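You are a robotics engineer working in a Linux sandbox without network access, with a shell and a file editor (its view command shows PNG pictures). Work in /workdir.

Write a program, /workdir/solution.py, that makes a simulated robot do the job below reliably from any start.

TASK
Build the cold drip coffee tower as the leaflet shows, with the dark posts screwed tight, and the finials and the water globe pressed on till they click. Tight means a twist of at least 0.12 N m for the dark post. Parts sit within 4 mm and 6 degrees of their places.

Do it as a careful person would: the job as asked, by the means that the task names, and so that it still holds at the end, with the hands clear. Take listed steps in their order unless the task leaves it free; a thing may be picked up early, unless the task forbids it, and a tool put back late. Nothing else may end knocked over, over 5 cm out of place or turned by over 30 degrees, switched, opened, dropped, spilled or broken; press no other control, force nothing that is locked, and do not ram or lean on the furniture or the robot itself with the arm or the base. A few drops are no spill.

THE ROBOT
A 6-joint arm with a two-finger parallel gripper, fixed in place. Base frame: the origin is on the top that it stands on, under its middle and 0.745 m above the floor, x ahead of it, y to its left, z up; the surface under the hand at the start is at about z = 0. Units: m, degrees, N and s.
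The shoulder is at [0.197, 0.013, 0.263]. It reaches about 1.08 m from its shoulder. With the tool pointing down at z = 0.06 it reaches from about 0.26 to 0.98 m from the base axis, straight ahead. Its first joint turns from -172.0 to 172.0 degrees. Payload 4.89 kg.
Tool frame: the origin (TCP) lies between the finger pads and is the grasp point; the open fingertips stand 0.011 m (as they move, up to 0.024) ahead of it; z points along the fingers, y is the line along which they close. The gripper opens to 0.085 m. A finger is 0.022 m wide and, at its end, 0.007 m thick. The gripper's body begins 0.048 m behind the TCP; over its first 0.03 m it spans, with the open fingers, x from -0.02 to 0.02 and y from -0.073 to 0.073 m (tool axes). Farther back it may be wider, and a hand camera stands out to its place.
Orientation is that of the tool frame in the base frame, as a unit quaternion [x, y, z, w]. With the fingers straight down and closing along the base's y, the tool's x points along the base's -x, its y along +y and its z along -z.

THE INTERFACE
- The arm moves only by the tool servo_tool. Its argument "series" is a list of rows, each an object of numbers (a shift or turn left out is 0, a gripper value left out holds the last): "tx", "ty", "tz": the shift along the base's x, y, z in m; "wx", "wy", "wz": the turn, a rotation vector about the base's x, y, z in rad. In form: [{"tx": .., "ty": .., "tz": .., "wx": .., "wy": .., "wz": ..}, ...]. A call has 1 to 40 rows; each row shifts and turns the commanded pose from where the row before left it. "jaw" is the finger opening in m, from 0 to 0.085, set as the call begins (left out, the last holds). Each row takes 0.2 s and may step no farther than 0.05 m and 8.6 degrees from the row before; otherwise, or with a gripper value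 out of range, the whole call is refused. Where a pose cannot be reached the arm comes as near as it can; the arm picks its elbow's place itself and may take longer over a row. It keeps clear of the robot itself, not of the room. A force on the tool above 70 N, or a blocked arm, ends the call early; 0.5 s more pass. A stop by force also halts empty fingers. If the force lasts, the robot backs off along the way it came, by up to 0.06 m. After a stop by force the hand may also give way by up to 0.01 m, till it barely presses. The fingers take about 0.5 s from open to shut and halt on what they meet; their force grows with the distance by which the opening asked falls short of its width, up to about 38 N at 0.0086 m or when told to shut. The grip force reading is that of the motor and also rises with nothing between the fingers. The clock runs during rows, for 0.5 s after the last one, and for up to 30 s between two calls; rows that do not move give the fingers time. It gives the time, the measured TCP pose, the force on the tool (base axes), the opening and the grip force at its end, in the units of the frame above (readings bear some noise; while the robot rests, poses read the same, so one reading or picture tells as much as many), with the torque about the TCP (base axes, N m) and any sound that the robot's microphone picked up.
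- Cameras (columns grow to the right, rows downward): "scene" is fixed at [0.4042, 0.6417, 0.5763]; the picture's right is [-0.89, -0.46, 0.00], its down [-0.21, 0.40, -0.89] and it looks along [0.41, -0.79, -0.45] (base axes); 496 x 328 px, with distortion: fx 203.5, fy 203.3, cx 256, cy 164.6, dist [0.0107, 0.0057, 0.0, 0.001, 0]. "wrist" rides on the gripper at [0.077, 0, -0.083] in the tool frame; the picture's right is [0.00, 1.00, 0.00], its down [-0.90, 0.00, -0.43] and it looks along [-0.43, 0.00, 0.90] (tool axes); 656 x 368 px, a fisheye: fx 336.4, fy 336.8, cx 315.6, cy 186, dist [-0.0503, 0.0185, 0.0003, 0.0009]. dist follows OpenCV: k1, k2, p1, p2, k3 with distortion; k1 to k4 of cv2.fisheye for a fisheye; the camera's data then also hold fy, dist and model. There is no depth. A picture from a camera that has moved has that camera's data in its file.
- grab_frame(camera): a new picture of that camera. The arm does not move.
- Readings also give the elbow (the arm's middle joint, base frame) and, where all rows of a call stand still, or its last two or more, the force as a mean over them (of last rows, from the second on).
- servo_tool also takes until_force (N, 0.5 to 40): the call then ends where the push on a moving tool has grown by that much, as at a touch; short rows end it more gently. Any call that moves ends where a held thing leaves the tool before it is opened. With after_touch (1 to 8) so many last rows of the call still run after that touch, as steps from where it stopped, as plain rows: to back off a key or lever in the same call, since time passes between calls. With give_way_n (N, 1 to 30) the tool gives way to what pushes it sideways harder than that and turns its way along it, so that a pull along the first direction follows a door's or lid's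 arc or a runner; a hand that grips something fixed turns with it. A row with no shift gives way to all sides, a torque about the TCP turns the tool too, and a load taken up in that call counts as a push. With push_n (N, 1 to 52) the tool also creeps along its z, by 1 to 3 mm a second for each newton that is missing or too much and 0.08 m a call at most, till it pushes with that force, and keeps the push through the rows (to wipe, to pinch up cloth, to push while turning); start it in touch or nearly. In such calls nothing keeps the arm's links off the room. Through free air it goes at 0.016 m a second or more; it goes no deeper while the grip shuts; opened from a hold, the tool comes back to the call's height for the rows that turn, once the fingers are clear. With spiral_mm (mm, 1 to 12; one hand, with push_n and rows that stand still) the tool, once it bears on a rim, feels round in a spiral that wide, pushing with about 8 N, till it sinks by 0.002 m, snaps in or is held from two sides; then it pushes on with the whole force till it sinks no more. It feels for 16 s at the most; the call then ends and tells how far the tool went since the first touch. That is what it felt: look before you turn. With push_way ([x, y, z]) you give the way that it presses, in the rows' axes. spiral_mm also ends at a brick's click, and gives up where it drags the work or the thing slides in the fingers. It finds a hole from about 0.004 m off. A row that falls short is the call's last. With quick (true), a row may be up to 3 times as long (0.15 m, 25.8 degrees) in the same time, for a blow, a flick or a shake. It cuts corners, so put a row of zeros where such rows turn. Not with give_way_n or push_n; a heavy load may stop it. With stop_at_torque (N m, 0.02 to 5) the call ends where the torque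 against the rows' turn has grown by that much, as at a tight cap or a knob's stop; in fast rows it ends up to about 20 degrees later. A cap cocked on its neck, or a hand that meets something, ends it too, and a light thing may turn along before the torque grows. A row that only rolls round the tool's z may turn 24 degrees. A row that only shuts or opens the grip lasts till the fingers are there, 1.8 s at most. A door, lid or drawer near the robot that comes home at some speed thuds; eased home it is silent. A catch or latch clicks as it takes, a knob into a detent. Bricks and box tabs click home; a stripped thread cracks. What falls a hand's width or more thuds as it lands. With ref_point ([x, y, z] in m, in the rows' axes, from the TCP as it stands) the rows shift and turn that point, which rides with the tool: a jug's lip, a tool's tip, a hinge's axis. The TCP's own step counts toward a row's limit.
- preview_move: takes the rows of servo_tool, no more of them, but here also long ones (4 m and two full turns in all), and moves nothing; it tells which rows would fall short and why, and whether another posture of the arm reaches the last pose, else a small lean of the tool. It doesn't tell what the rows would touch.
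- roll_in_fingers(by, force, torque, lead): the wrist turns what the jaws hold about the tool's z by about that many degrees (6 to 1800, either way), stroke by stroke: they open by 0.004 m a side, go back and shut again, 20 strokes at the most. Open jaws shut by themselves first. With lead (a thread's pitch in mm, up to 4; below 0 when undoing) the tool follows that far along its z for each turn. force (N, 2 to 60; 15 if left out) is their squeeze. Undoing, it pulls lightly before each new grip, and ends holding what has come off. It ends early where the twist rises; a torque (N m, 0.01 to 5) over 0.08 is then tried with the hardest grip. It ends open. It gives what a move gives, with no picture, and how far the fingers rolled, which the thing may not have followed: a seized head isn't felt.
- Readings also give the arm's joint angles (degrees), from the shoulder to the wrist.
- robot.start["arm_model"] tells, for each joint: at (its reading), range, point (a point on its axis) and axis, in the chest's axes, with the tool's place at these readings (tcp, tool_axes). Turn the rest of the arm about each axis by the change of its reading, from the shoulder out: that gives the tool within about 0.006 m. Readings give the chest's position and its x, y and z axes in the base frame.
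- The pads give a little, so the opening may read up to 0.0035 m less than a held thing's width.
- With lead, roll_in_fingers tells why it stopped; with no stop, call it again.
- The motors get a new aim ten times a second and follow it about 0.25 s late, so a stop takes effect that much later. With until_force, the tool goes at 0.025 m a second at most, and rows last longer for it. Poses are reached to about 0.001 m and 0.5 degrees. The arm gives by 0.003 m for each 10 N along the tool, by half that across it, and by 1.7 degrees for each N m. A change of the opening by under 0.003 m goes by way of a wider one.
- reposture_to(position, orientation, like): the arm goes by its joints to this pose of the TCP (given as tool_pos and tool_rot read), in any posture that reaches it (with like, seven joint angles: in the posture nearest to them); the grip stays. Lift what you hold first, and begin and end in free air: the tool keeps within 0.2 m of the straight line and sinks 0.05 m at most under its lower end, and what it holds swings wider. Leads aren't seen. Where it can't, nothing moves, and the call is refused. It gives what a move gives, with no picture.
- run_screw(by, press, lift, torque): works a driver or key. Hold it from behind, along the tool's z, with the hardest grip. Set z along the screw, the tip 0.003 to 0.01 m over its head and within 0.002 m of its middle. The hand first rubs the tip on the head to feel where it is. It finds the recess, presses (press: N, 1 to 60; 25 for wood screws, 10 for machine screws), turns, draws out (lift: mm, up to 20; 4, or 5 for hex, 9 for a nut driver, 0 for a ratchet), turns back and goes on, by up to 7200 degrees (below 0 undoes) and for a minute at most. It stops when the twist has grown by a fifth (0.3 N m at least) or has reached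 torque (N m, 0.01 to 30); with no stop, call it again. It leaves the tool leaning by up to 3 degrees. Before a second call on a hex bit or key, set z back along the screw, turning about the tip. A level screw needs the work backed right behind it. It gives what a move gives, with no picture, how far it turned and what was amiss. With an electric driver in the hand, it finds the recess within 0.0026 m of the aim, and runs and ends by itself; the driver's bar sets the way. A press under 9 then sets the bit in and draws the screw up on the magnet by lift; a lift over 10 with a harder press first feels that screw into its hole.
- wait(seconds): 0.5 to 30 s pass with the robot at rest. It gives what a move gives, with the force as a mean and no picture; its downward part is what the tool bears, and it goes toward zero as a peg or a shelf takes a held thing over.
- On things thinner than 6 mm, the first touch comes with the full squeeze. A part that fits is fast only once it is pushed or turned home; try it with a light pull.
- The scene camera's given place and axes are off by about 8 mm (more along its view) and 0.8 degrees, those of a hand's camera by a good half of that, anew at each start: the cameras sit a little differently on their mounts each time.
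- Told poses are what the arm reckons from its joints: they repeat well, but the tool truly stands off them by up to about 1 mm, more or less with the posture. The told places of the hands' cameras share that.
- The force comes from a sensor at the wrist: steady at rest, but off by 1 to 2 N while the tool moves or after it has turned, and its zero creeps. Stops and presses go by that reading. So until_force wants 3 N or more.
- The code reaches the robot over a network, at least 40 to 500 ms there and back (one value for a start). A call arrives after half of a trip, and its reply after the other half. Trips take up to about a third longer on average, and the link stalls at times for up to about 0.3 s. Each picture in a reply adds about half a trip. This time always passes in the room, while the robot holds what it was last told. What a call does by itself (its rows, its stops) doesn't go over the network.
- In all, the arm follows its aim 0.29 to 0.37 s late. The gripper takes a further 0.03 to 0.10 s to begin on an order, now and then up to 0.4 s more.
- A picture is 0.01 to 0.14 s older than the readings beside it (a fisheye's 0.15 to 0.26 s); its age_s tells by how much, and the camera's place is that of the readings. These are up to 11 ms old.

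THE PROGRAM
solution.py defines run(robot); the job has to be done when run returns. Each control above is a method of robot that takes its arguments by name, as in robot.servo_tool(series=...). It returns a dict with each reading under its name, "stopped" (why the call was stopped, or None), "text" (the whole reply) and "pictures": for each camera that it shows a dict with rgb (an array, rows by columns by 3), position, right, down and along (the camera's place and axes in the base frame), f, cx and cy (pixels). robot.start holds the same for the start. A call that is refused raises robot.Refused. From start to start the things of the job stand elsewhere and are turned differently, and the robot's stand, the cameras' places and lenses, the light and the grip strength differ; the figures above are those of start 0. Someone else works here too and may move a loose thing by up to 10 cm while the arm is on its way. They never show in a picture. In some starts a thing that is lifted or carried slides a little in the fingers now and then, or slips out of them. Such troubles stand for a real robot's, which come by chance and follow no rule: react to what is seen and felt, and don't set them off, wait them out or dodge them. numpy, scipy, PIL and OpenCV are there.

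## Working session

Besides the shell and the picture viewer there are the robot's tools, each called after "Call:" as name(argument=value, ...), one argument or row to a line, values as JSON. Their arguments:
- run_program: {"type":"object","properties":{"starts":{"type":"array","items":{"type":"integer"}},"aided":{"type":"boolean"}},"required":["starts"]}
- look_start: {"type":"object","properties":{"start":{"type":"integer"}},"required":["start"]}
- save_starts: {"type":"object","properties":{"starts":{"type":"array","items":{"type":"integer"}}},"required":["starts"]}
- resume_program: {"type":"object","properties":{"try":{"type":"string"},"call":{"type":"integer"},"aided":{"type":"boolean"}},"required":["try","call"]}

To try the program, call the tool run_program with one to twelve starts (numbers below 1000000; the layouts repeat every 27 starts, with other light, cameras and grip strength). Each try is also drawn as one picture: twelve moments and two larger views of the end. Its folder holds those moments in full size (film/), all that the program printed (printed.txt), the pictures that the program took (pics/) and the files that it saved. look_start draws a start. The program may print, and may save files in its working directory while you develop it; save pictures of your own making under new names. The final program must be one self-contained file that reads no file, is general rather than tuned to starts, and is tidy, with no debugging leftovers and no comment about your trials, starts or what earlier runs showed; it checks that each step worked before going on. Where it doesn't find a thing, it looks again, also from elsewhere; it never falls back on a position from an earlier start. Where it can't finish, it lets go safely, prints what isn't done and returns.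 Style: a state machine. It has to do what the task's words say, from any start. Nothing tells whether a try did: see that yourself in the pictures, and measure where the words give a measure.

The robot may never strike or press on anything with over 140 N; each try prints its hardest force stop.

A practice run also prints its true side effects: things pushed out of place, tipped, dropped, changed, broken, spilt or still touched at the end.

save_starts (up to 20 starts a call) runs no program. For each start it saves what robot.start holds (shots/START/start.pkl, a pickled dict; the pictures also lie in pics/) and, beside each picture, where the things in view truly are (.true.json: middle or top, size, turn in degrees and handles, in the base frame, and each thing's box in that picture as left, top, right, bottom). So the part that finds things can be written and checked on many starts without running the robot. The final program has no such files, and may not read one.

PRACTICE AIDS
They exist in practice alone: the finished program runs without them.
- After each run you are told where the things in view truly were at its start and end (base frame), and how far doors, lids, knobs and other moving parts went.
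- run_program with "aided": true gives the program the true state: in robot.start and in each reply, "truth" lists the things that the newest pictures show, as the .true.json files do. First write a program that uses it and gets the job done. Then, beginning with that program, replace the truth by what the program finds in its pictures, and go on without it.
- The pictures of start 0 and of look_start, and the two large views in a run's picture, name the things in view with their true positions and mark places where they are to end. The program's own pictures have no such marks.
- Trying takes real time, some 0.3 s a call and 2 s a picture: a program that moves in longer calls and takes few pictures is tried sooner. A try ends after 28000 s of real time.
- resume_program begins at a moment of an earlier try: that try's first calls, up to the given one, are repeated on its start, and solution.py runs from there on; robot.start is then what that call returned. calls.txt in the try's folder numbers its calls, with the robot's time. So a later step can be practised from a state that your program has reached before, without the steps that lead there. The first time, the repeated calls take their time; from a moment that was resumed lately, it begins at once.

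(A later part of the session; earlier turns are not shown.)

```bash
cd /workdir; ls; wc -l src/*.py; cat build.sh
```

```text
ba0.py
build.sh
cal0.npy
cals.pkl
cam.py
dev.py
drop.py
e1.py
e2.py
e3.py
e4.py
e5.py
e6.py
ed.py
keep
kin.py
lay.py
lays.py
lib0.py
lib1.py
mk.sh
mont.py
o1.txt
o2.txt
ortho0.py
pics
pk.py
prof.py
reach.py
resume.sh
room.py
runs
shots
sm.py
snap.py
solution.py
src
start0
t1.py
t10.py
t11.py
t12.py
t13.py
t14.py
t15.py
t16.py
t17.py
t18.py
t19.py
t2.py
t20.py
t21.py
t22.py
t23.py
t24.py
t25.py
t26.py
t27.py
t28.py
t29.py
t3.py
t30.py
t31.py
t32.py
t33.py
t34.py
t35.py
t36.py
t37.py
t38.py
t39.py
t4.py
t40.py
t41.py
t42.py
t43.py
t44.py
t45.py
t46.py
t47.py
t48.py
t49.py
t5.py
t50.py
t51.py
t52.py
t53.py
t54.py
t55.py
t56.py
t57.py
t58.py
t59.py
t6.py
t60.py
t7.py
t8.py
t9.py
tl.py
tp.py
truth.py
tune.py
unused.py
vw.py
   351 src/a_geometry.py
   285 src/b_vision.py
   269 src/c_finding.py
   683 src/d_planning.py
    95 src/e_arm.py
   453 src/f_job.py
   121 src/x_debug.py
  2257 total
#!/bin/bash
# ./build.sh [final]
cd /workdir
if [ "$1" = final ]; then cat src/[a-w]_*.py > solution.py; else cat src/[a-x]_*.py $1 > solution.py; fi
python -c "import ast;ast.parse(open('solution.py').read())" && wc -l solution.py
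```

```bash
cd /workdir; cat src/e_arm.py src/f_job.py
```

```text
# ---------------------------------------------------------------- moving the arm

class Setback(Exception):
    """Something went wrong that calls for a fresh look; it may name a part, and a pose to keep away from."""

    def __init__(self, message, thing=None, snag=None):
        super().__init__(message)
        self.thing, self.snag = thing, snag


class Arm:
    """The robot's controls, with its last readings and the pose that it is commanded to."""

    def __init__(self, robot):
        self.robot = robot
        self.mounts = []
        self.correction = Pose()
        self.sounds = []
        self.note(robot.start)
        self.aim = self.pose

    def note(self, reply):
        """Takes in a reply's readings; returns why the call stopped early, if it did."""
        self.pose = Pose(reply['tool_pos'], Rotation.from_quat(reply['tool_rot']).as_matrix())
        self.width = reply['width']
        self.sounds += re.findall(r'\w+', str(reply.get('heard') or ''))
        return reply['stopped']

    def rest(self):
        self.note(self.robot.wait(seconds=0.5))

    def move(self, goal, step, **options):
        """Goes straight to the goal in rows of at most that step; returns why it stopped early, if it did."""
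        count = len(between(self.aim, goal, step, 7))
        row = dict(zip(('tx', 'ty', 'tz', 'wx', 'wy', 'wz'), map(float, self.aim.twist_to(goal) / count)))
        for sent in range(0, count, 39):
            rows = [row] * min(39, count - sent) + [{'tx': 0.0}] * (count - sent <= 39)
            stopped = self.note(self.robot.servo_tool(series=rows, **options))
            if stopped:
                self.rest()
                self.aim = self.pose
                return stopped
        miss = goal.twist_to(self.pose)
        self.aim = goal.twisted(0.3 * miss, goal.p)
        if np.linalg.norm(miss[:3]) > 0.006 and not options:
            self.aim = self.pose
            return 'it fell short'
        return None

    def go(self, goal, step=0.04):
        """A move through free air; if something is in its way, the tool backs off as it came."""
        start, stopped, snag = self.aim, self.move(goal, step), None
        if stopped and 'left the tool' not in stopped:
            snag = self.pose
            self.move(between(snag, start, 0.05, 15)[0], 0.02)
        if stopped:
            raise Setback(f'a move was stopped: {stopped}', snag=snag)

    def settle(self, goal):
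        """A move through free air, corrected till the tool is right over the goal."""
        for _ in range(3):
            self.go(goal, 0.015)
            if np.linalg.norm((self.pose.p - goal.p)[:2]) < 0.5 * MM:
                return
            self.aim = self.pose

    def feel(self, goal, force, step=0.002):
        """Moves till the goal or a touch of that force; returns how far above the goal it ended."""
        self.move(goal, step, until_force=force)
        return self.pose.p[2] - goal.p[2]

    def wipe(self, stroke, force):
        """Moves level by the stroke, bearing down with that force."""
        self.move(self.aim.shifted(stroke), 0.002, push_n=force, push_way=[0, 0, -1])
        self.aim = self.pose

    def set_jaw(self, opening):
        self.note(self.robot.servo_tool(series=[{'tx': 0.0}] * 3, jaw=float(min(opening, 0.085))))

    def screw(self, degrees, torque):
        """Rolls the held thing; returns whether the torque was reached, and how far the fingers rolled."""
        reply = self.robot.roll_in_fingers(by=degrees, force=30, torque=torque, lead=float(np.sign(degrees)))
        stopped = self.note(reply)
        self.aim = self.pose
        return 'torque asked' in str(stopped), abs(reply.get('fingers rolled', 0))

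    def look(self):
        """A new view; the first ten also tell where the robot reckons the camera to sit on the tool."""
        self.rest()
        picture = self.robot.grab_frame(camera='wrist')['pictures']['wrist']
        self.mounts.append(CAMERA_MOUNT.twist_to(self.pose.inverse() @ camera_pose(picture)))
        mount = CAMERA_MOUNT.twisted(np.mean(self.mounts[:10], axis=0), CAMERA_MOUNT.p)
        return View(picture, self.width, self.correction, mount)


# ---------------------------------------------------------------- the job

class State(Enum):
    SURVEY = auto()
    CALIBRATE = auto()
    CHART = auto()
    INSPECT = auto()
    CHOOSE = auto()
    APPROACH = auto()
    PUSH = auto()
    DRAG = auto()
    GRASP = auto()
    CARRY = auto()
    PARK = auto()
    SET_DOWN = auto()
    AIM = auto()
    INSERT = auto()
    SCREW = auto()
    RELEASE = auto()
    CHECK = auto()
    RECOVER = auto()
    LEAVE = auto()
    DONE = auto()


def survey_poses(attempt):
    """Poses along the table; each attempt has others."""
    across, height, yaw, tilt = [(0.39, 0.37, -135, -10), (0.3, 0.37, -45, -15), (0.5, 0.33, -100, -10)][attempt % 3]
    return [Pose(on_table(along, across) + height * UP, attitude(yaw, tilt))
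            for along in (0.14, 0.29, 0.44, 0.59, 0.74)]


def calibration_poses(base):
    return [Pose(base.pose.p - polar(yaw, back) + height * UP, attitude(yaw, tilt)) for yaw, tilt, height, back in
            ((-160, 0, 0.2, 0), (-115, 22, 0.2, 0.06), (-70, 0, 0.17, -0.01), (10, 0, 0.29, 0.02), (70, 0, 0.19, 0))]


class TowerJob:
    """The state machine: each state is a method that returns the next state."""
    MOST_SETBACKS = 30
    MOST_LOOKS = 5
    TIGHT = 0.2
    # The sideways offsets at which a part is tried on its seat, with a fresh aim before each round.
    ROUNDS = [[np.zeros(3), *polar(np.arange(first, 360, step), radius * MM)]
              for radius, first, step in ((1.0, 30, 60), (1.7, 0, 40), (2.6, 15, 30))]

    def __init__(self, robot):
        self.arm = Arm(robot)
        self.world = World()
        self.lowest = 0.3
        self.views = []
        self.site = None
        self.inspected = []
        self.looks_in_vain = 0
        self.setbacks = 0
        self.transfer = None
        self.stand = None
        self.load = None
        self.round = 0
        self.may_doubt = True

    def run(self):
        """Runs the states; a setback, a refused call or any other fault leads to recovery."""
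        state = State.SURVEY
        while state is not State.DONE:
            try:
                state = getattr(self, state.name.lower())()
            except Exception as trouble:
                print(f'{state.name}: {trouble}')
                self.note(trouble)
                state = State.DONE if state is State.LEAVE else State.RECOVER
        if self.world.done < len(STEPS):
            print('Not done:', ', '.join(kind for kind, _ in STEPS[self.world.done:]))
        else:
            print('The tower is built.')

    # ---- helpers

    @property
    def part(self):
        return PARTS[self.transfer.thing.kind]

    @property
    def hopeless(self):
        return self.setbacks > self.MOST_SETBACKS or self.looks_in_vain > self.MOST_LOOKS

    @property
    def grip(self):
        return Grasp(self.load.pose.inverse(), self.transfer.grasp.width)

    def note(self, trouble):
        self.setbacks += 1
        if getattr(trouble, 'thing', None):
            self.site = trouble.thing.middle * [1, 1, 0]
            self.world.unsure.append(trouble.thing)
        if getattr(trouble, 'snag', None):
            self.world.snags.append(trouble.snag)

    def held(self, tool):
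        return self.load.at(tool @ self.load.pose)

    def body(self):
        return Body(self.world.things(), self.world.snags, self.arm.width, self.load)

    def travel(self, goal):
        route = self.body().route(self.arm.aim, goal, self.lowest)
        if route is None:
            raise Setback('there is no clear way')
        for pose in route:
            try:
                self.arm.go(pose, 0.03 if self.load else 0.04)
            finally:
                self.check_grip()

    def rise(self):
        self.arm.go(self.body().column(self.arm.aim)[:5][-1])

    def reach_down(self):
        thing = self.transfer.thing
        self.arm.go(self.stand.shifted((hover_height(thing.kind) - 0.012) * UP))
        if self.arm.feel(self.stand, 6, 0.005) > 0.002:
            raise Setback(f'the fingers met something on their way to the {thing.kind}', thing, self.stand)

    def check_grip(self):
        if self.load and self.arm.width < self.transfer.grasp.width - 0.005:
            lost, self.load = self.held(self.arm.pose), None
            raise Setback(f'the {lost.kind} is not in the fingers', lost)

    def check_table(self, view):
        """Calls for a survey, once for each step, where a loose part has left its place."""
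        gone = self.world.gone(view, [self.held(view.tool)] if self.load else []) if self.may_doubt else []
        if gone:
            self.may_doubt = False
            raise Setback(f'the {gone[0].kind} is no longer where it was', gone[0])

    def sight(self, thing, view):
        """Corrects a loose part's pose by a view from close by, and returns that correction."""
        near, far = (locate(thing, [view], self.world.things(), spread) for spread in (2.5, 8))
        found = far if far.score > near.score + 0.15 else near
        if found.score < (PARTS[thing.kind].shows if self.may_doubt else Part.shows):
            self.may_doubt = False
            raise Setback(f'the {thing.kind} is not seen as it was', thing)
        thing.pose = found.motion @ thing.pose
        return found.motion

    def look_from(self, poses):
        """A view from each pose, or from above it where things are in the way."""
        views = []
        for pose in poses:
            column = [pose.shifted(rise * UP) for rise in (0, 0.03, 0.06, 0.1)]
            clear = np.flatnonzero(self.body().clearance(column, floor=self.lowest) > 0.015)
            if len(clear):
                self.travel(column[clear[0]])
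                views.append(self.arm.look())
                if self.load:
                    views[-1].mask(thing_balls(self.held(views[-1].tool))[:, :3])
        return views

    def worth_a_look(self, site):
        return len(self.inspected) < 4 and all(np.linalg.norm(site - seen) > 0.06 for seen in self.inspected)

    def not_found(self, what):
        self.looks_in_vain += 1
        print(f'Not found: {what}')
        return State.RECOVER

    # ---- states

    def survey(self):
        """Takes pictures all along the table."""
        if not self.load and self.arm.width < 0.08:
            self.arm.set_jaw(0.085)
        posts_about = any('post' in kind for kind, _ in STEPS[self.world.done:])
        self.lowest = max(self.lowest, 0.15 if posts_about else Body.CRUISE)
        self.views, self.inspected = self.look_from(survey_poses(self.looks_in_vain)), []
        return State.CHART if self.world.leaflet else State.CALIBRATE

    def calibrate(self):
        """Measures the camera's mount, and the base with its studs, from close by."""
        chart = Chart(self.views)
        leaflet = chart.leaflet()
        base = max(chart.upright('base', 1, []), key=lambda thing: thing.score, default=None)
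        if leaflet is None or base is None or base.score < 0.5:
            return self.not_found('the base and the leaflet')
        self.world.others, self.lowest = [leaflet], 0.13
        close = self.look_from(calibration_poses(base))
        if len(close) < 3:
            self.lowest = 0.3
            return self.not_found('room for a close look at the base')
        self.arm.correction = measure_mount(self.views + close, base)
        for view in self.views + close:
            view.correct(self.arm.correction)
        if not self.world.find_tower(Chart(self.views + close)):
            return self.not_found('the studs of the base')
        self.world.leaflet = Chart(self.views).leaflet() or leaflet
        self.world.others = [self.world.leaflet]
        return State.CHART

    def chart(self):
        """Finds everything in the survey's pictures."""
        if not self.world.review(self.views):
            return self.not_found('the base')
        self.world.search(self.views, self.world.unsure[:], self.load, self.site)
        if self.load:
            self.lowest = 0.0
            return State.CARRY
        return State.INSPECT

    def inspect(self):
        """Looks closely at what is unsure, and for what is missing; failing that, from elsewhere."""
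        missing = self.world.missing(None)
        sites = [thing.middle for thing in self.world.unsure] + [self.site] * bool(missing and self.site is not None)
        site = next(filter(self.worth_a_look, sites), None)
        if site is not None:
            self.inspected.append(site)
            views = self.look_from(self.world.close_up_poses(site, self.body(), self.lowest))
            doubted = [thing for thing in self.world.unsure if np.linalg.norm(thing.middle - site) < 0.09]
            self.world.search(self.views + views, doubted, None, self.site)
            return State.INSPECT
        self.world.unsure = []
        if missing and self.looks_in_vain < 2:
            return self.not_found(', '.join(missing))
        if self.site is None:
            self.site = self.world.base.middle
        self.lowest = 0.0
        return State.CHOOSE

    def choose(self):
        """Settles which part is moved next, and how."""
        if self.world.done == len(STEPS) or self.hopeless:
            return State.LEAVE
        if self.world.unsure:
            return State.SURVEY
        if self.looks_in_vain > 2:
            self.world.clutter.height, self.world.snags = 0.035, []
        self.transfer = self.world.next_transfer()
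        if self.transfer is None:
            return self.not_found(f'the {STEPS[self.world.done][0]}, or a way to grip it')
        self.looks_in_vain = self.round = 0
        self.setbacks += self.transfer.spot is not None
        return State.APPROACH

    def approach(self):
        """Brings the open hand above the part, and measures its place from there."""
        thing, grasp = self.transfer.thing, self.transfer.grasp
        self.stand = self.world.pick_stand(thing, grasp, self.world.things(thing)).tool
        self.arm.set_jaw(grasp.opening)
        self.travel(self.stand.shifted(hover_height(thing.kind) * UP))
        view = self.arm.look()
        motion = self.sight(thing, view)
        self.check_table(view)
        if np.linalg.norm(motion(self.stand.p) - self.stand.p) > 0.008:
            return State.CHOOSE
        self.stand = motion @ self.stand
        if not self.transfer.strokes:
            return State.GRASP
        self.world.nudges.append((thing.middle, unit(self.transfer.strokes[0]), grasp.presses))
        return State.DRAG if grasp.presses else State.PUSH

    def push(self):
        """Moves a lying part a little way in front of the fingertips."""
        thing, stroke = self.transfer.thing, self.transfer.strokes[0]
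        self.reach_down()
        self.arm.feel(self.stand.shifted(stroke), 6)
        self.arm.go(self.arm.aim.shifted(-0.003 * unit(stroke)))
        thing.pose = self.transfer.spot
        self.arm.go(self.arm.aim.shifted(hover_height(thing.kind) * UP), 0.02)
        return State.CHECK

    def drag(self):
        """Moves a lying part a little way under the fingertips."""
        thing, above = self.transfer.thing, self.stand.shifted(0.01 * UP)
        for stroke in self.transfer.strokes:
            self.arm.settle(above)
            if self.arm.feel(self.stand.shifted(-0.005 * UP), 3) > 0.011:
                raise Setback(f'the fingers met something on their way to the {thing.kind}', thing, self.stand)
            self.arm.wipe(stroke, 4)
            self.arm.go(above.shifted(stroke), 0.003)
        thing.pose = self.transfer.spot
        self.arm.go(self.arm.aim.shifted((hover_height(thing.kind) - 0.01) * UP))
        return State.CHECK

    def grasp(self):
        """Closes the fingers on the part, and measures how it sits in them."""
        thing, grasp = self.transfer.thing, self.transfer.grasp
        self.reach_down()
        self.arm.set_jaw(0)
        view = self.arm.look()
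        pivot = view.tool((0, 0, fingertip_advance(grasp.width)))
        spread = 2 if grasp.skew else 1
        turning = {'rz': spread} if thing.shape.symmetry or thing.lying else {}
        leaning_over = {'ry': 0.6} if 'post' in thing.kind else {}
        twists = freedoms(turn('z', view.tool.yaw), x=spread, y=spread, **turning, **leaning_over)
        guesses = [thing.at(thing.pose.twisted(np.r_[0, 0, 0, 0, 0, np.radians(angle)], pivot))
                   for angle in np.linspace(0, grasp.skew, 1 + abs(grasp.skew) // 6)]
        found, guess = max(((fit([guess], [view], twists, self.world.things(thing), pivot), guess)
                            for guess in guesses), key=lambda trial: trial[0].score)
        if abs(self.arm.width - grasp.width) > 0.004 or found.score < World.ABSENT:
            self.arm.set_jaw(grasp.opening)
            raise Setback(f'the fingers did not close on the {thing.kind} as they should', thing, self.stand)
        self.load = thing.at(view.tool.inverse() @ found.motion @ guess.pose)
        self.world.loose.remove(thing)
        self.arm.sounds.clear()
        return State.CARRY

    def carry(self):
        """Takes the part to a little above its seat, or above its spot on the table."""
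        things = self.world.things()
        if self.transfer.spot:
            stand, gap = self.world.pick_stand(self.load.at(self.transfer.spot), self.grip, things), 0
        else:
            stand, gap = self.world.seat_stand(self.world.done, self.grip, things), self.part.entry * MM
        if stand is None:
            print(f'There is no room to put the {self.load.kind} where it was to go')
            self.setbacks += 1
            return State.RECOVER if self.hopeless else State.PARK
        self.stand = stand.tool
        self.travel(self.stand.shifted((gap + World.LOOK_GAP) * UP))
        return State.SET_DOWN if self.transfer.spot else State.AIM

    def park(self):
        """Finds a spot on the table for the held part, to grip it anew from there."""
        spot = self.world.parking(self.held(self.arm.pose), self.grip)
        if spot is None:
            raise Setback(f'there is no room for the {self.load.kind} on the table')
        self.transfer.spot = spot
        return State.CARRY

    def set_down(self):
        """Lowers the part till it bears on the table."""
        view = self.arm.look()
        self.check_table(view)
        spot = self.transfer.spot = self.stand @ self.load.pose
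        self.load = follow_load(self.load, view, self.round > 0)
        self.stand = spot @ self.load.pose.inverse()
        self.arm.go(self.stand.shifted(World.LOOK_GAP * UP))
        if self.arm.feel(self.stand.shifted(-0.005 * UP), 4) > 0.02:
            raise Setback(f'something is in the way of the {self.load.kind}')
        self.check_grip()
        return State.RELEASE

    def aim(self):
        """Measures both the part and its seat in one picture."""
        view = self.arm.look()
        self.check_grip()
        self.load = follow_load(self.load, view, self.round > 0)
        seat = self.world.find_seat(view, self.held(view.tool))
        if seat is None:
            raise Setback('the tower is not where it was')
        yaw, symmetry = self.held(view.tool).pose.yaw, self.load.shape.symmetry
        spare = wrap(yaw - seat.yaw, symmetry) if symmetry else 0
        self.stand = standing(seat.p, yaw - spare) @ self.load.pose.inverse()
        return State.INSERT

    def insert(self):
        """Tries the part gently on its seat and round it, till it goes down all the way or clicks."""
        entry, clicks = self.part.entry * MM, self.part.joint == 'clicks'
        for offset in self.ROUNDS[self.round]:
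            home = self.stand.shifted(offset)
            self.arm.settle(home.shifted((entry + 0.003) * UP))
            short = self.arm.feel(home.shifted(-0.005 * UP), 5) - 0.005
            if -0.003 < short < entry - 0.0025 and (short > 0.0015 or clicks):
                short = self.arm.feel(home.shifted(-0.012 * UP), 18 if clicks else 10) - 0.012
            self.check_grip()
            if ('snap' in self.arm.sounds) if clicks else (abs(short) < 0.003):
                return State.SCREW if self.part.joint == 'screws' else State.RELEASE
            self.arm.go(home.shifted((entry + 0.003) * UP), 0.01)
            if short < 0:
                break
        self.arm.go(self.stand.shifted((entry + World.LOOK_GAP) * UP), 0.01)
        self.round += 1
        if self.round < len(self.ROUNDS):
            return State.AIM
        print(f'The {self.load.kind} does not go in')
        self.setbacks += 3
        return State.PARK

    def screw(self):
        """Turns the post till it is tight; one that jams early is undone and set on anew."""
        load, self.load, turned = self.load, None, 0
        for _ in range(3):
            tight, rolled = self.arm.screw(1800, self.TIGHT)
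            turned += rolled
            if tight and turned > 540:
                return State.RELEASE
            if tight:
                self.arm.screw(-turned - 360, 2 * self.TIGHT)
                break
        self.arm.set_jaw(0)
        self.load = load
        raise Setback('the post does not get tight as it should')

    def release(self):
        """Opens the fingers a little, and draws them off upward."""
        thing = self.transfer.thing
        cramped = self.part.drop and not self.transfer.spot
        if cramped:
            self.arm.go(self.arm.aim.shifted(self.part.drop * MM * UP), 0.004)
        if self.load:
            thing.pose, self.load = self.held(self.arm.pose).pose, None
            self.arm.set_jaw(self.arm.width + (0.005 if cramped else 0.012))
        if self.transfer.spot:
            thing.pose = self.transfer.spot.shifted((thing.pose.p - self.transfer.spot.p) * [1, 1, 0])
            self.world.loose.append(thing)
        else:
            self.world.done += 1
            self.may_doubt, self.world.snags = True, []
        self.arm.go(self.arm.aim.shifted(0.02 * UP), 0.008)
        self.arm.go(self.arm.aim.shifted((hover_height(thing.kind) - 0.02) * UP), 0.02)
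        return State.CHECK

    def check(self):
        """Looks whether the part has stayed where it was put."""
        thing, view = self.transfer.thing, self.arm.look()
        if self.transfer.spot:
            self.sight(thing, view)
        elif not (self.world.follow_tower([view]) and self.world.top_shows([view])):
            seat = self.world.seat(self.world.done - 1)
            views = self.look_from(self.world.close_up_poses(seat.middle, self.body(), self.lowest))
            if not self.world.follow_tower(views, 3):
                raise Setback('the tower is not where it was')
            done = self.world.done
            while self.world.done and not self.world.top_shows(views):
                self.world.done -= 1
            if self.world.done < done:
                raise Setback(f'the {STEPS[self.world.done][0]} is not in its seat', seat)
        self.check_table(view)
        return State.CHOOSE

    def recover(self):
        """Backs off upward, to look afresh or else to give up with an empty hand."""
        if self.setbacks > self.MOST_SETBACKS + 5:
            return State.LEAVE
        self.check_grip()
        self.rise()
        if not self.hopeless:
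            return State.SURVEY
        return State.PARK if self.load else State.LEAVE

    def leave(self):
        """Takes the hand clear; what it still holds is first lowered onto whatever is below."""
        if self.load:
            self.arm.feel(self.arm.aim.shifted(-self.held(self.arm.aim).pose.p[2] * UP), 4, 0.005)
            self.arm.set_jaw(self.arm.width + 0.012)
            self.load = None
        self.rise()
        return State.DONE


def run(robot):
    TowerJob(robot).run()
```

```bash
cd /workdir; cat src/d_planning.py | head -360
```

```text
# ---------------------------------------------------------------- keeping clear

SHOULDER = np.array([0.06, 0.0, 0.263])
UPPER_ARM, FOREARM = 0.425, 0.392
PEDESTAL = Thing('pedestal', standing(SHOULDER * [1, 1, 0]))


def attitude(yaw, tilt=0.0):
    """The tool's axes with the fingers down, then tilted forward along the yaw."""
    return turn('ZY', [yaw, -tilt]) @ np.diag([-1.0, 1.0, -1.0])


def posture(places, axes):
    """For tool poses: the centres of balls along the arm, the last joint's angle, and the reach to spare."""
    wrist3 = places - 0.242 * axes[:, :, 2]
    radius = np.hypot(*(wrist3 - SHOULDER)[:, :2].T)
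    swing = heading(wrist3 - SHOULDER) - np.degrees(np.arcsin(np.minimum(0.134 / radius, 1)))
    left = polar(swing + 90)
    onward = unit(np.cross(axes[:, :, 2], left))
    span = wrist3 - 0.1 * onward - 0.134 * left - SHOULDER
    length = np.linalg.norm(span, axis=1, keepdims=True)
    along = (UPPER_ARM ** 2 - FOREARM ** 2 + length ** 2) / (2 * length)
    elbow = along * unit(span) + np.sqrt(np.maximum(UPPER_ARM ** 2 - along ** 2, 0)) * np.cross(unit(span), left)
    balls = [share * elbow + 0.138 * left for share in np.linspace(0.5, 1, 5)]
    balls += [elbow + side * left for side in (0.027, 0.08)]
    balls += [elbow + share * (span - elbow) + 0.007 * left for share in np.linspace(0.1, 1, 9)]
    balls += [span + side * left for side in (-0.013, 0.05, 0.09, 0.134)]
    balls += [span + 0.134 * left + share * onward for share in (0.05, 0.11)]
    roll = np.degrees(np.arctan2((axes[:, :, 1] * onward).sum(1), -(axes[:, :, 0] * onward).sum(1)))
    spare = np.min([0.815 - length[:, 0], length[:, 0] - 0.162, (174 - np.abs(roll)) * MM,
                    (span * polar(swing)).sum(1) - 0.122, 0.9 - np.abs((axes[:, :, 2] * left).sum(1))], axis=0)
    return SHOULDER + np.stack(balls, 1), roll, spare


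ARM_RADII = np.r_[[0.07] * 7, [0.055] * 15]
PALM = MM * np.array([(0, 0, -72, 27), (0, 0, -110, 49), (0, 0, -155, 49), (0, 0, -200, 52), (0, 0, -260, 55),
                      (85, 0, -100, 45)])


def hand_balls(width):
    """Balls (x, y, z, radius) round the fingers' ends, and round the rest of the hand and its camera."""
    pad, tip = width / 2 / MM, fingertip_advance(width) / MM
    ends = [(x, pad + 3.5, tip - back, 6.5) for x in (-7, 0, 7) for back in (4, 12, 20)]
    ends += [(x, pad + 8, tip - 28, 11) for x in (-5, 5)]
    rest = [(x, y, z, radius) for x in (-7, 7) for y, z, radius in
            ((pad + 16, tip - 48, 19), (pad / 2 + 32, tip / 2 - 67, 21), (48, -87, 25))]
    ends, rest = (MM * np.vstack([balls, np.multiply(balls, [1, -1, 1, 1])]) for balls in (ends, rest))
    return ends, np.vstack([rest, PALM])


def thing_balls(thing):
    """Balls that together cover a thing."""
    across = np.arange(-6, 7) * 0.014
    levels = np.linspace(0.004, thing.shape.height - 0.004, 1 + int(thing.shape.height / 0.014))
    points = thing.pose(list(itertools.product(across, across, levels)))
    depths = -thing.distance(points)
    points = points[(depths > -0.002) & (depths < 0.016)]
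    return np.c_[points, np.full(len(points), 0.012)]


class Body:
    """The robot, with an opening and perhaps a load (in the tool's axes), among things.

    It also keeps away from snags, the poses at which it has met something unforeseen.
    """
    FAR = 0.04
    CRUISE = 0.09

    def __init__(self, things, snags, width, load=None):
        self.things, self.snags = things, snags
        ends, rest = hand_balls(width)
        self.balls = np.vstack([ends, rest, *([thing_balls(load)] if load else [])])
        self.ends, self.hand = len(ends), len(ends) + len(rest)

    def clearance(self, poses, touching=None, floor=0.0, reserve=0.008):
        """The room round the robot at each pose, below zero where it can't be with some reach in reserve.

        With a list of things that are being worked at, the load isn't counted, nor are the
        fingers' ends against these things and the table.
        """
        places, axes = np.array([pose.p for pose in poses]), np.array([pose.R for pose in poses])
        links, _, spare = posture(places, axes)
        balls = self.balls if touching is None else self.balls[:self.hand]
        centres = np.concatenate([places[:, None] + balls[:, :3] @ axes.transpose(0, 2, 1), links], 1)
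        radii = np.broadcast_to(np.r_[balls[:, 3], ARM_RADII], centres.shape[:2])
        gaps = centres[..., 2] - radii
        gaps[:, :len(balls)] -= floor
        if touching is not None:
            gaps[:, :self.ends] = self.FAR
        for thing in [PEDESTAL, Mounting(), *self.things]:
            near = np.linalg.norm(centres - thing.middle, axis=2) < thing.extent + radii + self.FAR
            near[:, :self.ends] &= thing not in (touching or ())
            near[:, len(balls):] &= thing is not PEDESTAL
            if near.any():
                gaps[near] = np.minimum(gaps[near], thing.distance(centres[near]) - radii[near])
        room = np.minimum(gaps.min(1), self.FAR)
        for snag in self.snags:
            apart = np.linalg.norm(places - snag.p, axis=1) + 0.07 * np.linalg.norm(axes - snag.R, axis=(1, 2))
            room = np.minimum(room, apart - 0.015)
        return np.where(spare > reserve, room, -1.0)

    def column(self, foot):
        """Poses straight above this one, as far up as the robot can go."""
        poses = [foot.shifted(rise * UP) for rise in (0, 0.02, 0.04, 0.06, 0.09, 0.12, 0.15, 0.19, 0.24, 0.3)]
        room = self.clearance(poses, (), reserve=0.002)
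        blocked = np.flatnonzero(room[1:] < max(min(room[0], 0), -0.5) - 0.003)
        return poses[:blocked[0] + 1] if len(blocked) else poses

    def route(self, start, goal, lowest):
        """Poses to go through: up from the start, across, and down to the goal; None if there is no way.

        Where it can, it goes across above the lowest height, and high enough to clear any loose part.
        """
        ups, downs = self.column(start), self.column(goal)
        poses = ups + downs + stations(start, goal)
        places = np.array([pose.p for pose in poses])
        turns = np.array([Rotation.from_matrix(pose.R).as_quat() for pose in poses])
        lengths = (np.linalg.norm(places[:, None] - places, axis=2) + 0.04
                   + 0.1 * np.arccos(np.minimum(np.abs(turns @ turns.T), 1)))
        upright = np.zeros(lengths.shape, bool)
        upright[0, :len(ups)] = upright[len(ups):len(ups) + len(downs), len(ups)] = True
        for floor, margin in ((max(lowest, self.CRUISE), 0.02), (lowest, 0.02), (lowest, 0.008),
                              (lowest / 3, 0.008), (0.0, 0.008), (0.0, 0.0)):
            room = np.r_[margin, self.clearance(poses[1:], floor=floor, reserve=0.002)]
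            links = np.where(np.outer(room >= margin, room >= margin) | upright, lengths, 0)
            sure = upright.copy()
            for _ in range(400):
                before = dijkstra(links, indices=0, return_predecessors=True)[1]
                path = [len(ups)]
                while path[0] > 0:
                    path.insert(0, before[path[0]])
                if path[0] < 0:
                    break
                doubtful = [leg for leg in zip(path, path[1:]) if not sure[leg]]
                if not doubtful:
                    return [poses[index] for index in path[1:]]
                a, b = max(doubtful, key=lambda leg: lengths[leg])
                if self.clearance(between(poses[a], poses[b], 0.015, 6), floor=floor, reserve=0.002).min() >= margin:
                    sure[a, b] = sure[b, a] = True
                else:
                    links[a, b] = links[b, a] = 0
        return None


def between(start, goal, step, degrees):
    """Poses at even steps from after the start up to the goal."""
    twist = start.twist_to(goal)
    count = int(max(np.linalg.norm(twist[:3]) / step, np.degrees(np.linalg.norm(twist[3:])) / degrees)) + 1
    return [start.twisted(twist * (index + 1) / count, start.p) for index in range(count)]


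def stations(start, goal, count=80):
    """Poses strewn about the way from start to goal, turned the way round that the wrist allows."""
    ends = np.array([start.p, goal.p])
    axes = np.array([start.R, goal.R])
    yaws = heading(axes[:, :, 1]) - 90
    tilts = np.degrees(np.arctan2(-axes[:, 2, 0], -axes[:, 2, 2]))
    wound = heading(ends - SHOULDER) - posture(ends, axes)[1]
    yaws = wound + wrap(yaws - wound)
    chance = np.random.default_rng(0)
    poses = []
    for wild, share in itertools.product((False, True), np.linspace(0, 1, count)):
        weights = np.array([1 - share, share])
        aside = chance.normal(0, 0.13 if wild else 0.06, 3) * [1, 1, 0] + chance.uniform(0, 0.28) * UP
        yaw, tilt = weights @ yaws + wild * chance.normal(0, 25), weights @ tilts * (1 - wild * chance.random())
        poses.append(Pose(weights @ ends + aside, attitude(yaw, tilt)))
    return poses


# ---------------------------------------------------------------- the parts and their places

@dataclass
class Part:
    """How a kind of part is gripped and where it sits (mm)."""
    width: float        # between the fingers
    low: float          # the fingertips stay so far above its foot
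    band: float         # the height of the middle of what they grip
    seat: float         # the height of its foot in the tower
    entry: float        # how deep it goes onto or into its mate
    mate: str
    joint: str = 'rests'
    outer: bool = False
    rests: float = 0    # the lean at which it is laid down, if it has a good one
    shows: float = 0.3  # its outline fits at least so well from close by
    drop: float = 0     # it is let go so far above its seat, as the fingers have no room to open lower down


PARTS = {
    'dark post': Part(22, 64, 83, 28, 7, 'studs', 'screws', outer=True, rests=90),
    'carafe': Part(44, 59.5, 68, 24, 5, 'base'),
    'ring plate': Part(68, 1.8, 6, 116, 26, 'dark post'),
    'glass': Part(51, 47, 60, 118, 8, 'ring plate'),
    'filter': Part(10, 37, 42, 130, 58, 'glass', drop=7),
    'dish': Part(54, 7, 12, 181, 7, 'glass'),
    'pale post': Part(18.5, 76, 94, 126, 16, 'dark post', outer=True, rests=90),
    'valve plate': Part(68, 1.8, 6, 230, 20, 'pale post'),
    'finial': Part(17.5, 2, 8, 240.5, 10, 'pale post', 'clicks', outer=True, rests=90, shows=0.7),
    'valve': Part(28, 30, 34.5, 210, 30, 'valve plate', rests=68, shows=0.5),
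    'globe': Part(52, 65, 72, 249, 13, 'valve plate', 'clicks'),
    'lid': Part(17.5, 18.5, 24, 322, 7, 'globe'),
}

# The leaflet's steps: a kind of part, and its pose on the base.
STEPS = [(kind, standing(polar(corner, POST_CIRCLE * part.outer) * MM + part.seat * MM * UP))
         for kind, part in PARTS.items() for corner in CORNERS[:3 if part.outer else 1]]


@dataclass
class Grasp:
    hand: Pose          # the tool in the part's axes
    width: float
    cost: float = 0.0
    skew: int = 0       # the closing fingers turn the part by so many degrees
    spare: float = 0.022
    presses: bool = False   # the shut fingertips bear down on the part

    @property
    def opening(self):
        return min(self.width + self.spare + abs(self.skew) * 0.7 * MM, 0.079)


def upright_grasps(kind, to_mount):
    part = PARTS[kind]

    def grasp(spot, yaw, tilt, width, cost, skew=0):
        axes = attitude(yaw + skew, tilt)
        tip = (part.low + 11 * abs(np.sin(np.radians(tilt)))) * MM
        band = max(part.band * MM, tip + 0.002)
        ahead = (band - tip) / np.cos(np.radians(tilt)) - fingertip_advance(width * MM)
        place = np.array([spot * MM, 0, band]) + ahead * axes[:, 2]
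        return Grasp(Pose(place, axes), width * MM, cost + abs(tilt) / 16 + 0.05 * (tilt < 0) + abs(skew) / 10, skew)

    if 'plate' in kind:
        found = [grasp(9, 0, 0, part.width, 0), grasp(9, 180, 0, part.width, 0.3)]
        if not to_mount:
            found += [grasp(spot, yaw, tilt, 26, 0.5 + spot / 100) for spot in (44, 54, 62)
                      for yaw in (0, 180) for tilt in range(-42, 43, 6)]
            found += [grasp(58, yaw, tilt if yaw else -tilt, 26, 1, skew)
                      for yaw in (0, 180) for skew in (-24, -12, 12, 24) for tilt in (24, 30, 36)]
    else:
        most = 56 if not to_mount else 0 if part.joint == 'screws' else 16 if kind == 'valve' else 24
        found = [grasp(0, 0, tilt, part.width, 0) for tilt in range(-min(most, 24), most + 1, 8)]
    return found


def lying_grasps(thing, purpose):
    """The hand comes aslant, so that the fingertips clear both what the part lies on and its foot."""
    part, down, post = PARTS[thing.kind], -thing.pose.R[2], 'post' in thing.kind
    if purpose == 'mount' and thing.kind in ('dark post', 'filter'):
        return
    least, most = {'mount': (-46, 46), 'stand': (-80, 48), 'lay': (-135, 135)}[purpose]
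    lowest = {'mount': 0, 'stand': part.low - 14, 'lay': part.band - 8}[purpose] * (post or thing.kind == 'glass')
    twists = [(0, 0)]
    if purpose == 'lay':
        twists += [(roll, 0) for roll in (-10, 10, -20, 20)] + [(0, skew) for skew in (-12, 12, -24, 24) if not post]
    ways = itertools.product(range(-66, 37, 6), (1, -1), twists,
                             np.linspace(0, lowest, 1 + int(lowest / 15)), (1.2, 3.5)[:1 + post])
    for tilt, side, (roll, skew), lower, gap in ways:
        slant, spare = tilt + side * thing.pose.lean, 8 if purpose == 'lay' else 14
        axes, middle = turn('z', roll) @ attitude(90 - 90 * side, slant), (part.band - lower) * UP
        tip = middle + 6 * axes[:, 2]
        tip[2] = max(tip[2], part.low - lower - 12 * (thing.kind == 'filter') + 11 * abs(axes[2, 0]))
        corner = np.abs(down @ axes[:, :2]) @ [11, (part.width + spare) / 2 + 7]
        tip -= down * max((tip - middle) @ down + corner + gap - part.width / 2, 0)
        hand = Pose(tip * MM - fingertip_advance(part.width * MM) * axes[:, 2], axes)
        hand = hand.twisted(np.r_[0, 0, 0, -np.radians(skew) * down], middle * MM)
        if least < slant < most and (roll == 0 or abs(tilt) < 20 and (tip - middle) @ axes[:, 2] > 1):
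            cost = abs(slant) / 25 * (purpose != 'lay') + (tilt / 70) ** 2 + abs(roll) / 20 + abs(skew) / 24
            if (thing.distance(thing.pose(hand(PALM[:2, :3]))) > PALM[:2, 3]).all():
                yield Grasp(hand, part.width * MM, cost + lower / 50, skew, spare * MM)


# How the hand may lean, about two level axes, to nudge a part; the most upright first.
LEANS = sorted(itertools.product(range(-36, 37, 12), range(-45, 46, 15)), key=np.linalg.norm)


def top_touches(thing, offset):
    """Shut fingertips on top of a lying part, set off so far to its left."""
    skin = thing.pose(thing.shape.edges[:, :3])
    top = skin[skin[:, 2] > skin[:, 2].max() - MM].mean(0)
    radius = top[2] - thing.pose(thing.pose.local(top) * UP)[2]
    for lean, yaw in itertools.product(LEANS, (90, -90)):
        axes = turn('ZXY', [thing.pose.yaw, *lean]) @ attitude(yaw)
        aside = offset - radius * np.sin(np.radians(lean[0]))
        tip = top + aside * thing.pose.R[:, 1] + 7 * MM * abs(axes[2, 1]) * UP
        hand = thing.pose.inverse() @ Pose(tip - fingertip_advance(0) * axes[:, 2], axes)
        yield Grasp(hand, 0.0, spare=0.0, presses=True)


def side_touches(thing, way):
    """Shut fingertips low behind a lying part that is to be pushed that way, with room to come down there."""
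    ends, floor = hand_balls(0)[0], thing.pose(thing.shape.edges[:, :3])[:, 2].min()
    backs = np.arange(0, 0.12, 0.002)[:, None] * -way
    for lean, yaw in itertools.product(LEANS, (90, -90, 0, 180)):
        axes = turn('ZXY', [heading(way), *lean]) @ attitude(yaw)
        tip = thing.middle * [1, 1, 0] + (floor + np.abs(axes[2, :2]) @ [0.011, 0.007] + 0.002) * UP
        tool = Pose(tip - fingertip_advance(0) * axes[:, 2], axes)
        balls = tool(ends[:, :3]) + (backs[:, None] + np.outer((0, 0.01, 0.02), UP))[:, :, None]
        clear = (thing.distance(balls) > ends[:, 3]).all((1, 2))
        yield Grasp(thing.pose.inverse() @ tool.shifted(backs[clear.argmax()]), 0.0, spare=0.0)


def grasps(thing, purpose):
    """The ways to hold a part in order to 'mount' it, or to 'stand' or 'lay' it elsewhere; the best first."""
    found = lying_grasps(thing, purpose) if thing.lying else upright_grasps(thing.kind, purpose == 'mount')
    return sorted(found, key=lambda grasp: grasp.cost)


@dataclass
class Stand:
    """A pose of the tool at a part, and how good it is."""
    tool: Pose
    merit: float


def best_stand(part, grasp, body, rise, touching=()):
    """The best turn of a grasp round a part, with room to come and go from that far above; or None."""
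    turns = [0] if part.lying or not grasp.width else np.arange(0, 360, part.shape.symmetry or 10)
    tools = [part.pose @ standing((0, 0, 0), angle) @ grasp.hand for angle in turns]
    room = body.clearance(tools + [tool.shifted(rise * UP) for tool in tools], touching).reshape(2, -1).min(0)
    roll = posture(np.array([tool.p for tool in tools]), np.array([tool.R for tool in tools]))[1]
    merits = 80 * np.minimum(room, 0.007) + 15 * np.minimum(room, 0.03) - 0.4 * np.abs(roll) / 180
    merits[room < 0] = -np.inf
    return Stand(tools[merits.argmax()], merits.max()) if room.max() >= 0 else None


def hover_height(kind):
    """How far above its grasp the open hand is clear of a part, and sees it well."""
    return max(SHAPES[kind].height - PARTS[kind].low * MM + 0.022, 0.05)


@dataclass
class Transfer:
    """A part, how to grip it, and the spot where it is to go (None: the tower); or the strokes that nudge it there."""
    thing: Thing
    grasp: Grasp
    merit: float
    spot: Pose = None
    strokes: tuple = ()


class World:
    """What is known of the table: the base and the steps done on it, loose parts, and other things."""
    LOOK_GAP = 0.022
    ABSENT = 0.25

    def __init__(self):
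        self.leaflet = None
        self.base = None
        self.done = 0
        self.loose = []
        self.unsure = []
        self.snags = []
        self.nudges = []
        self.others = []
        self.ground = None
        self.clutter = None
        self.first_clutter = None
```

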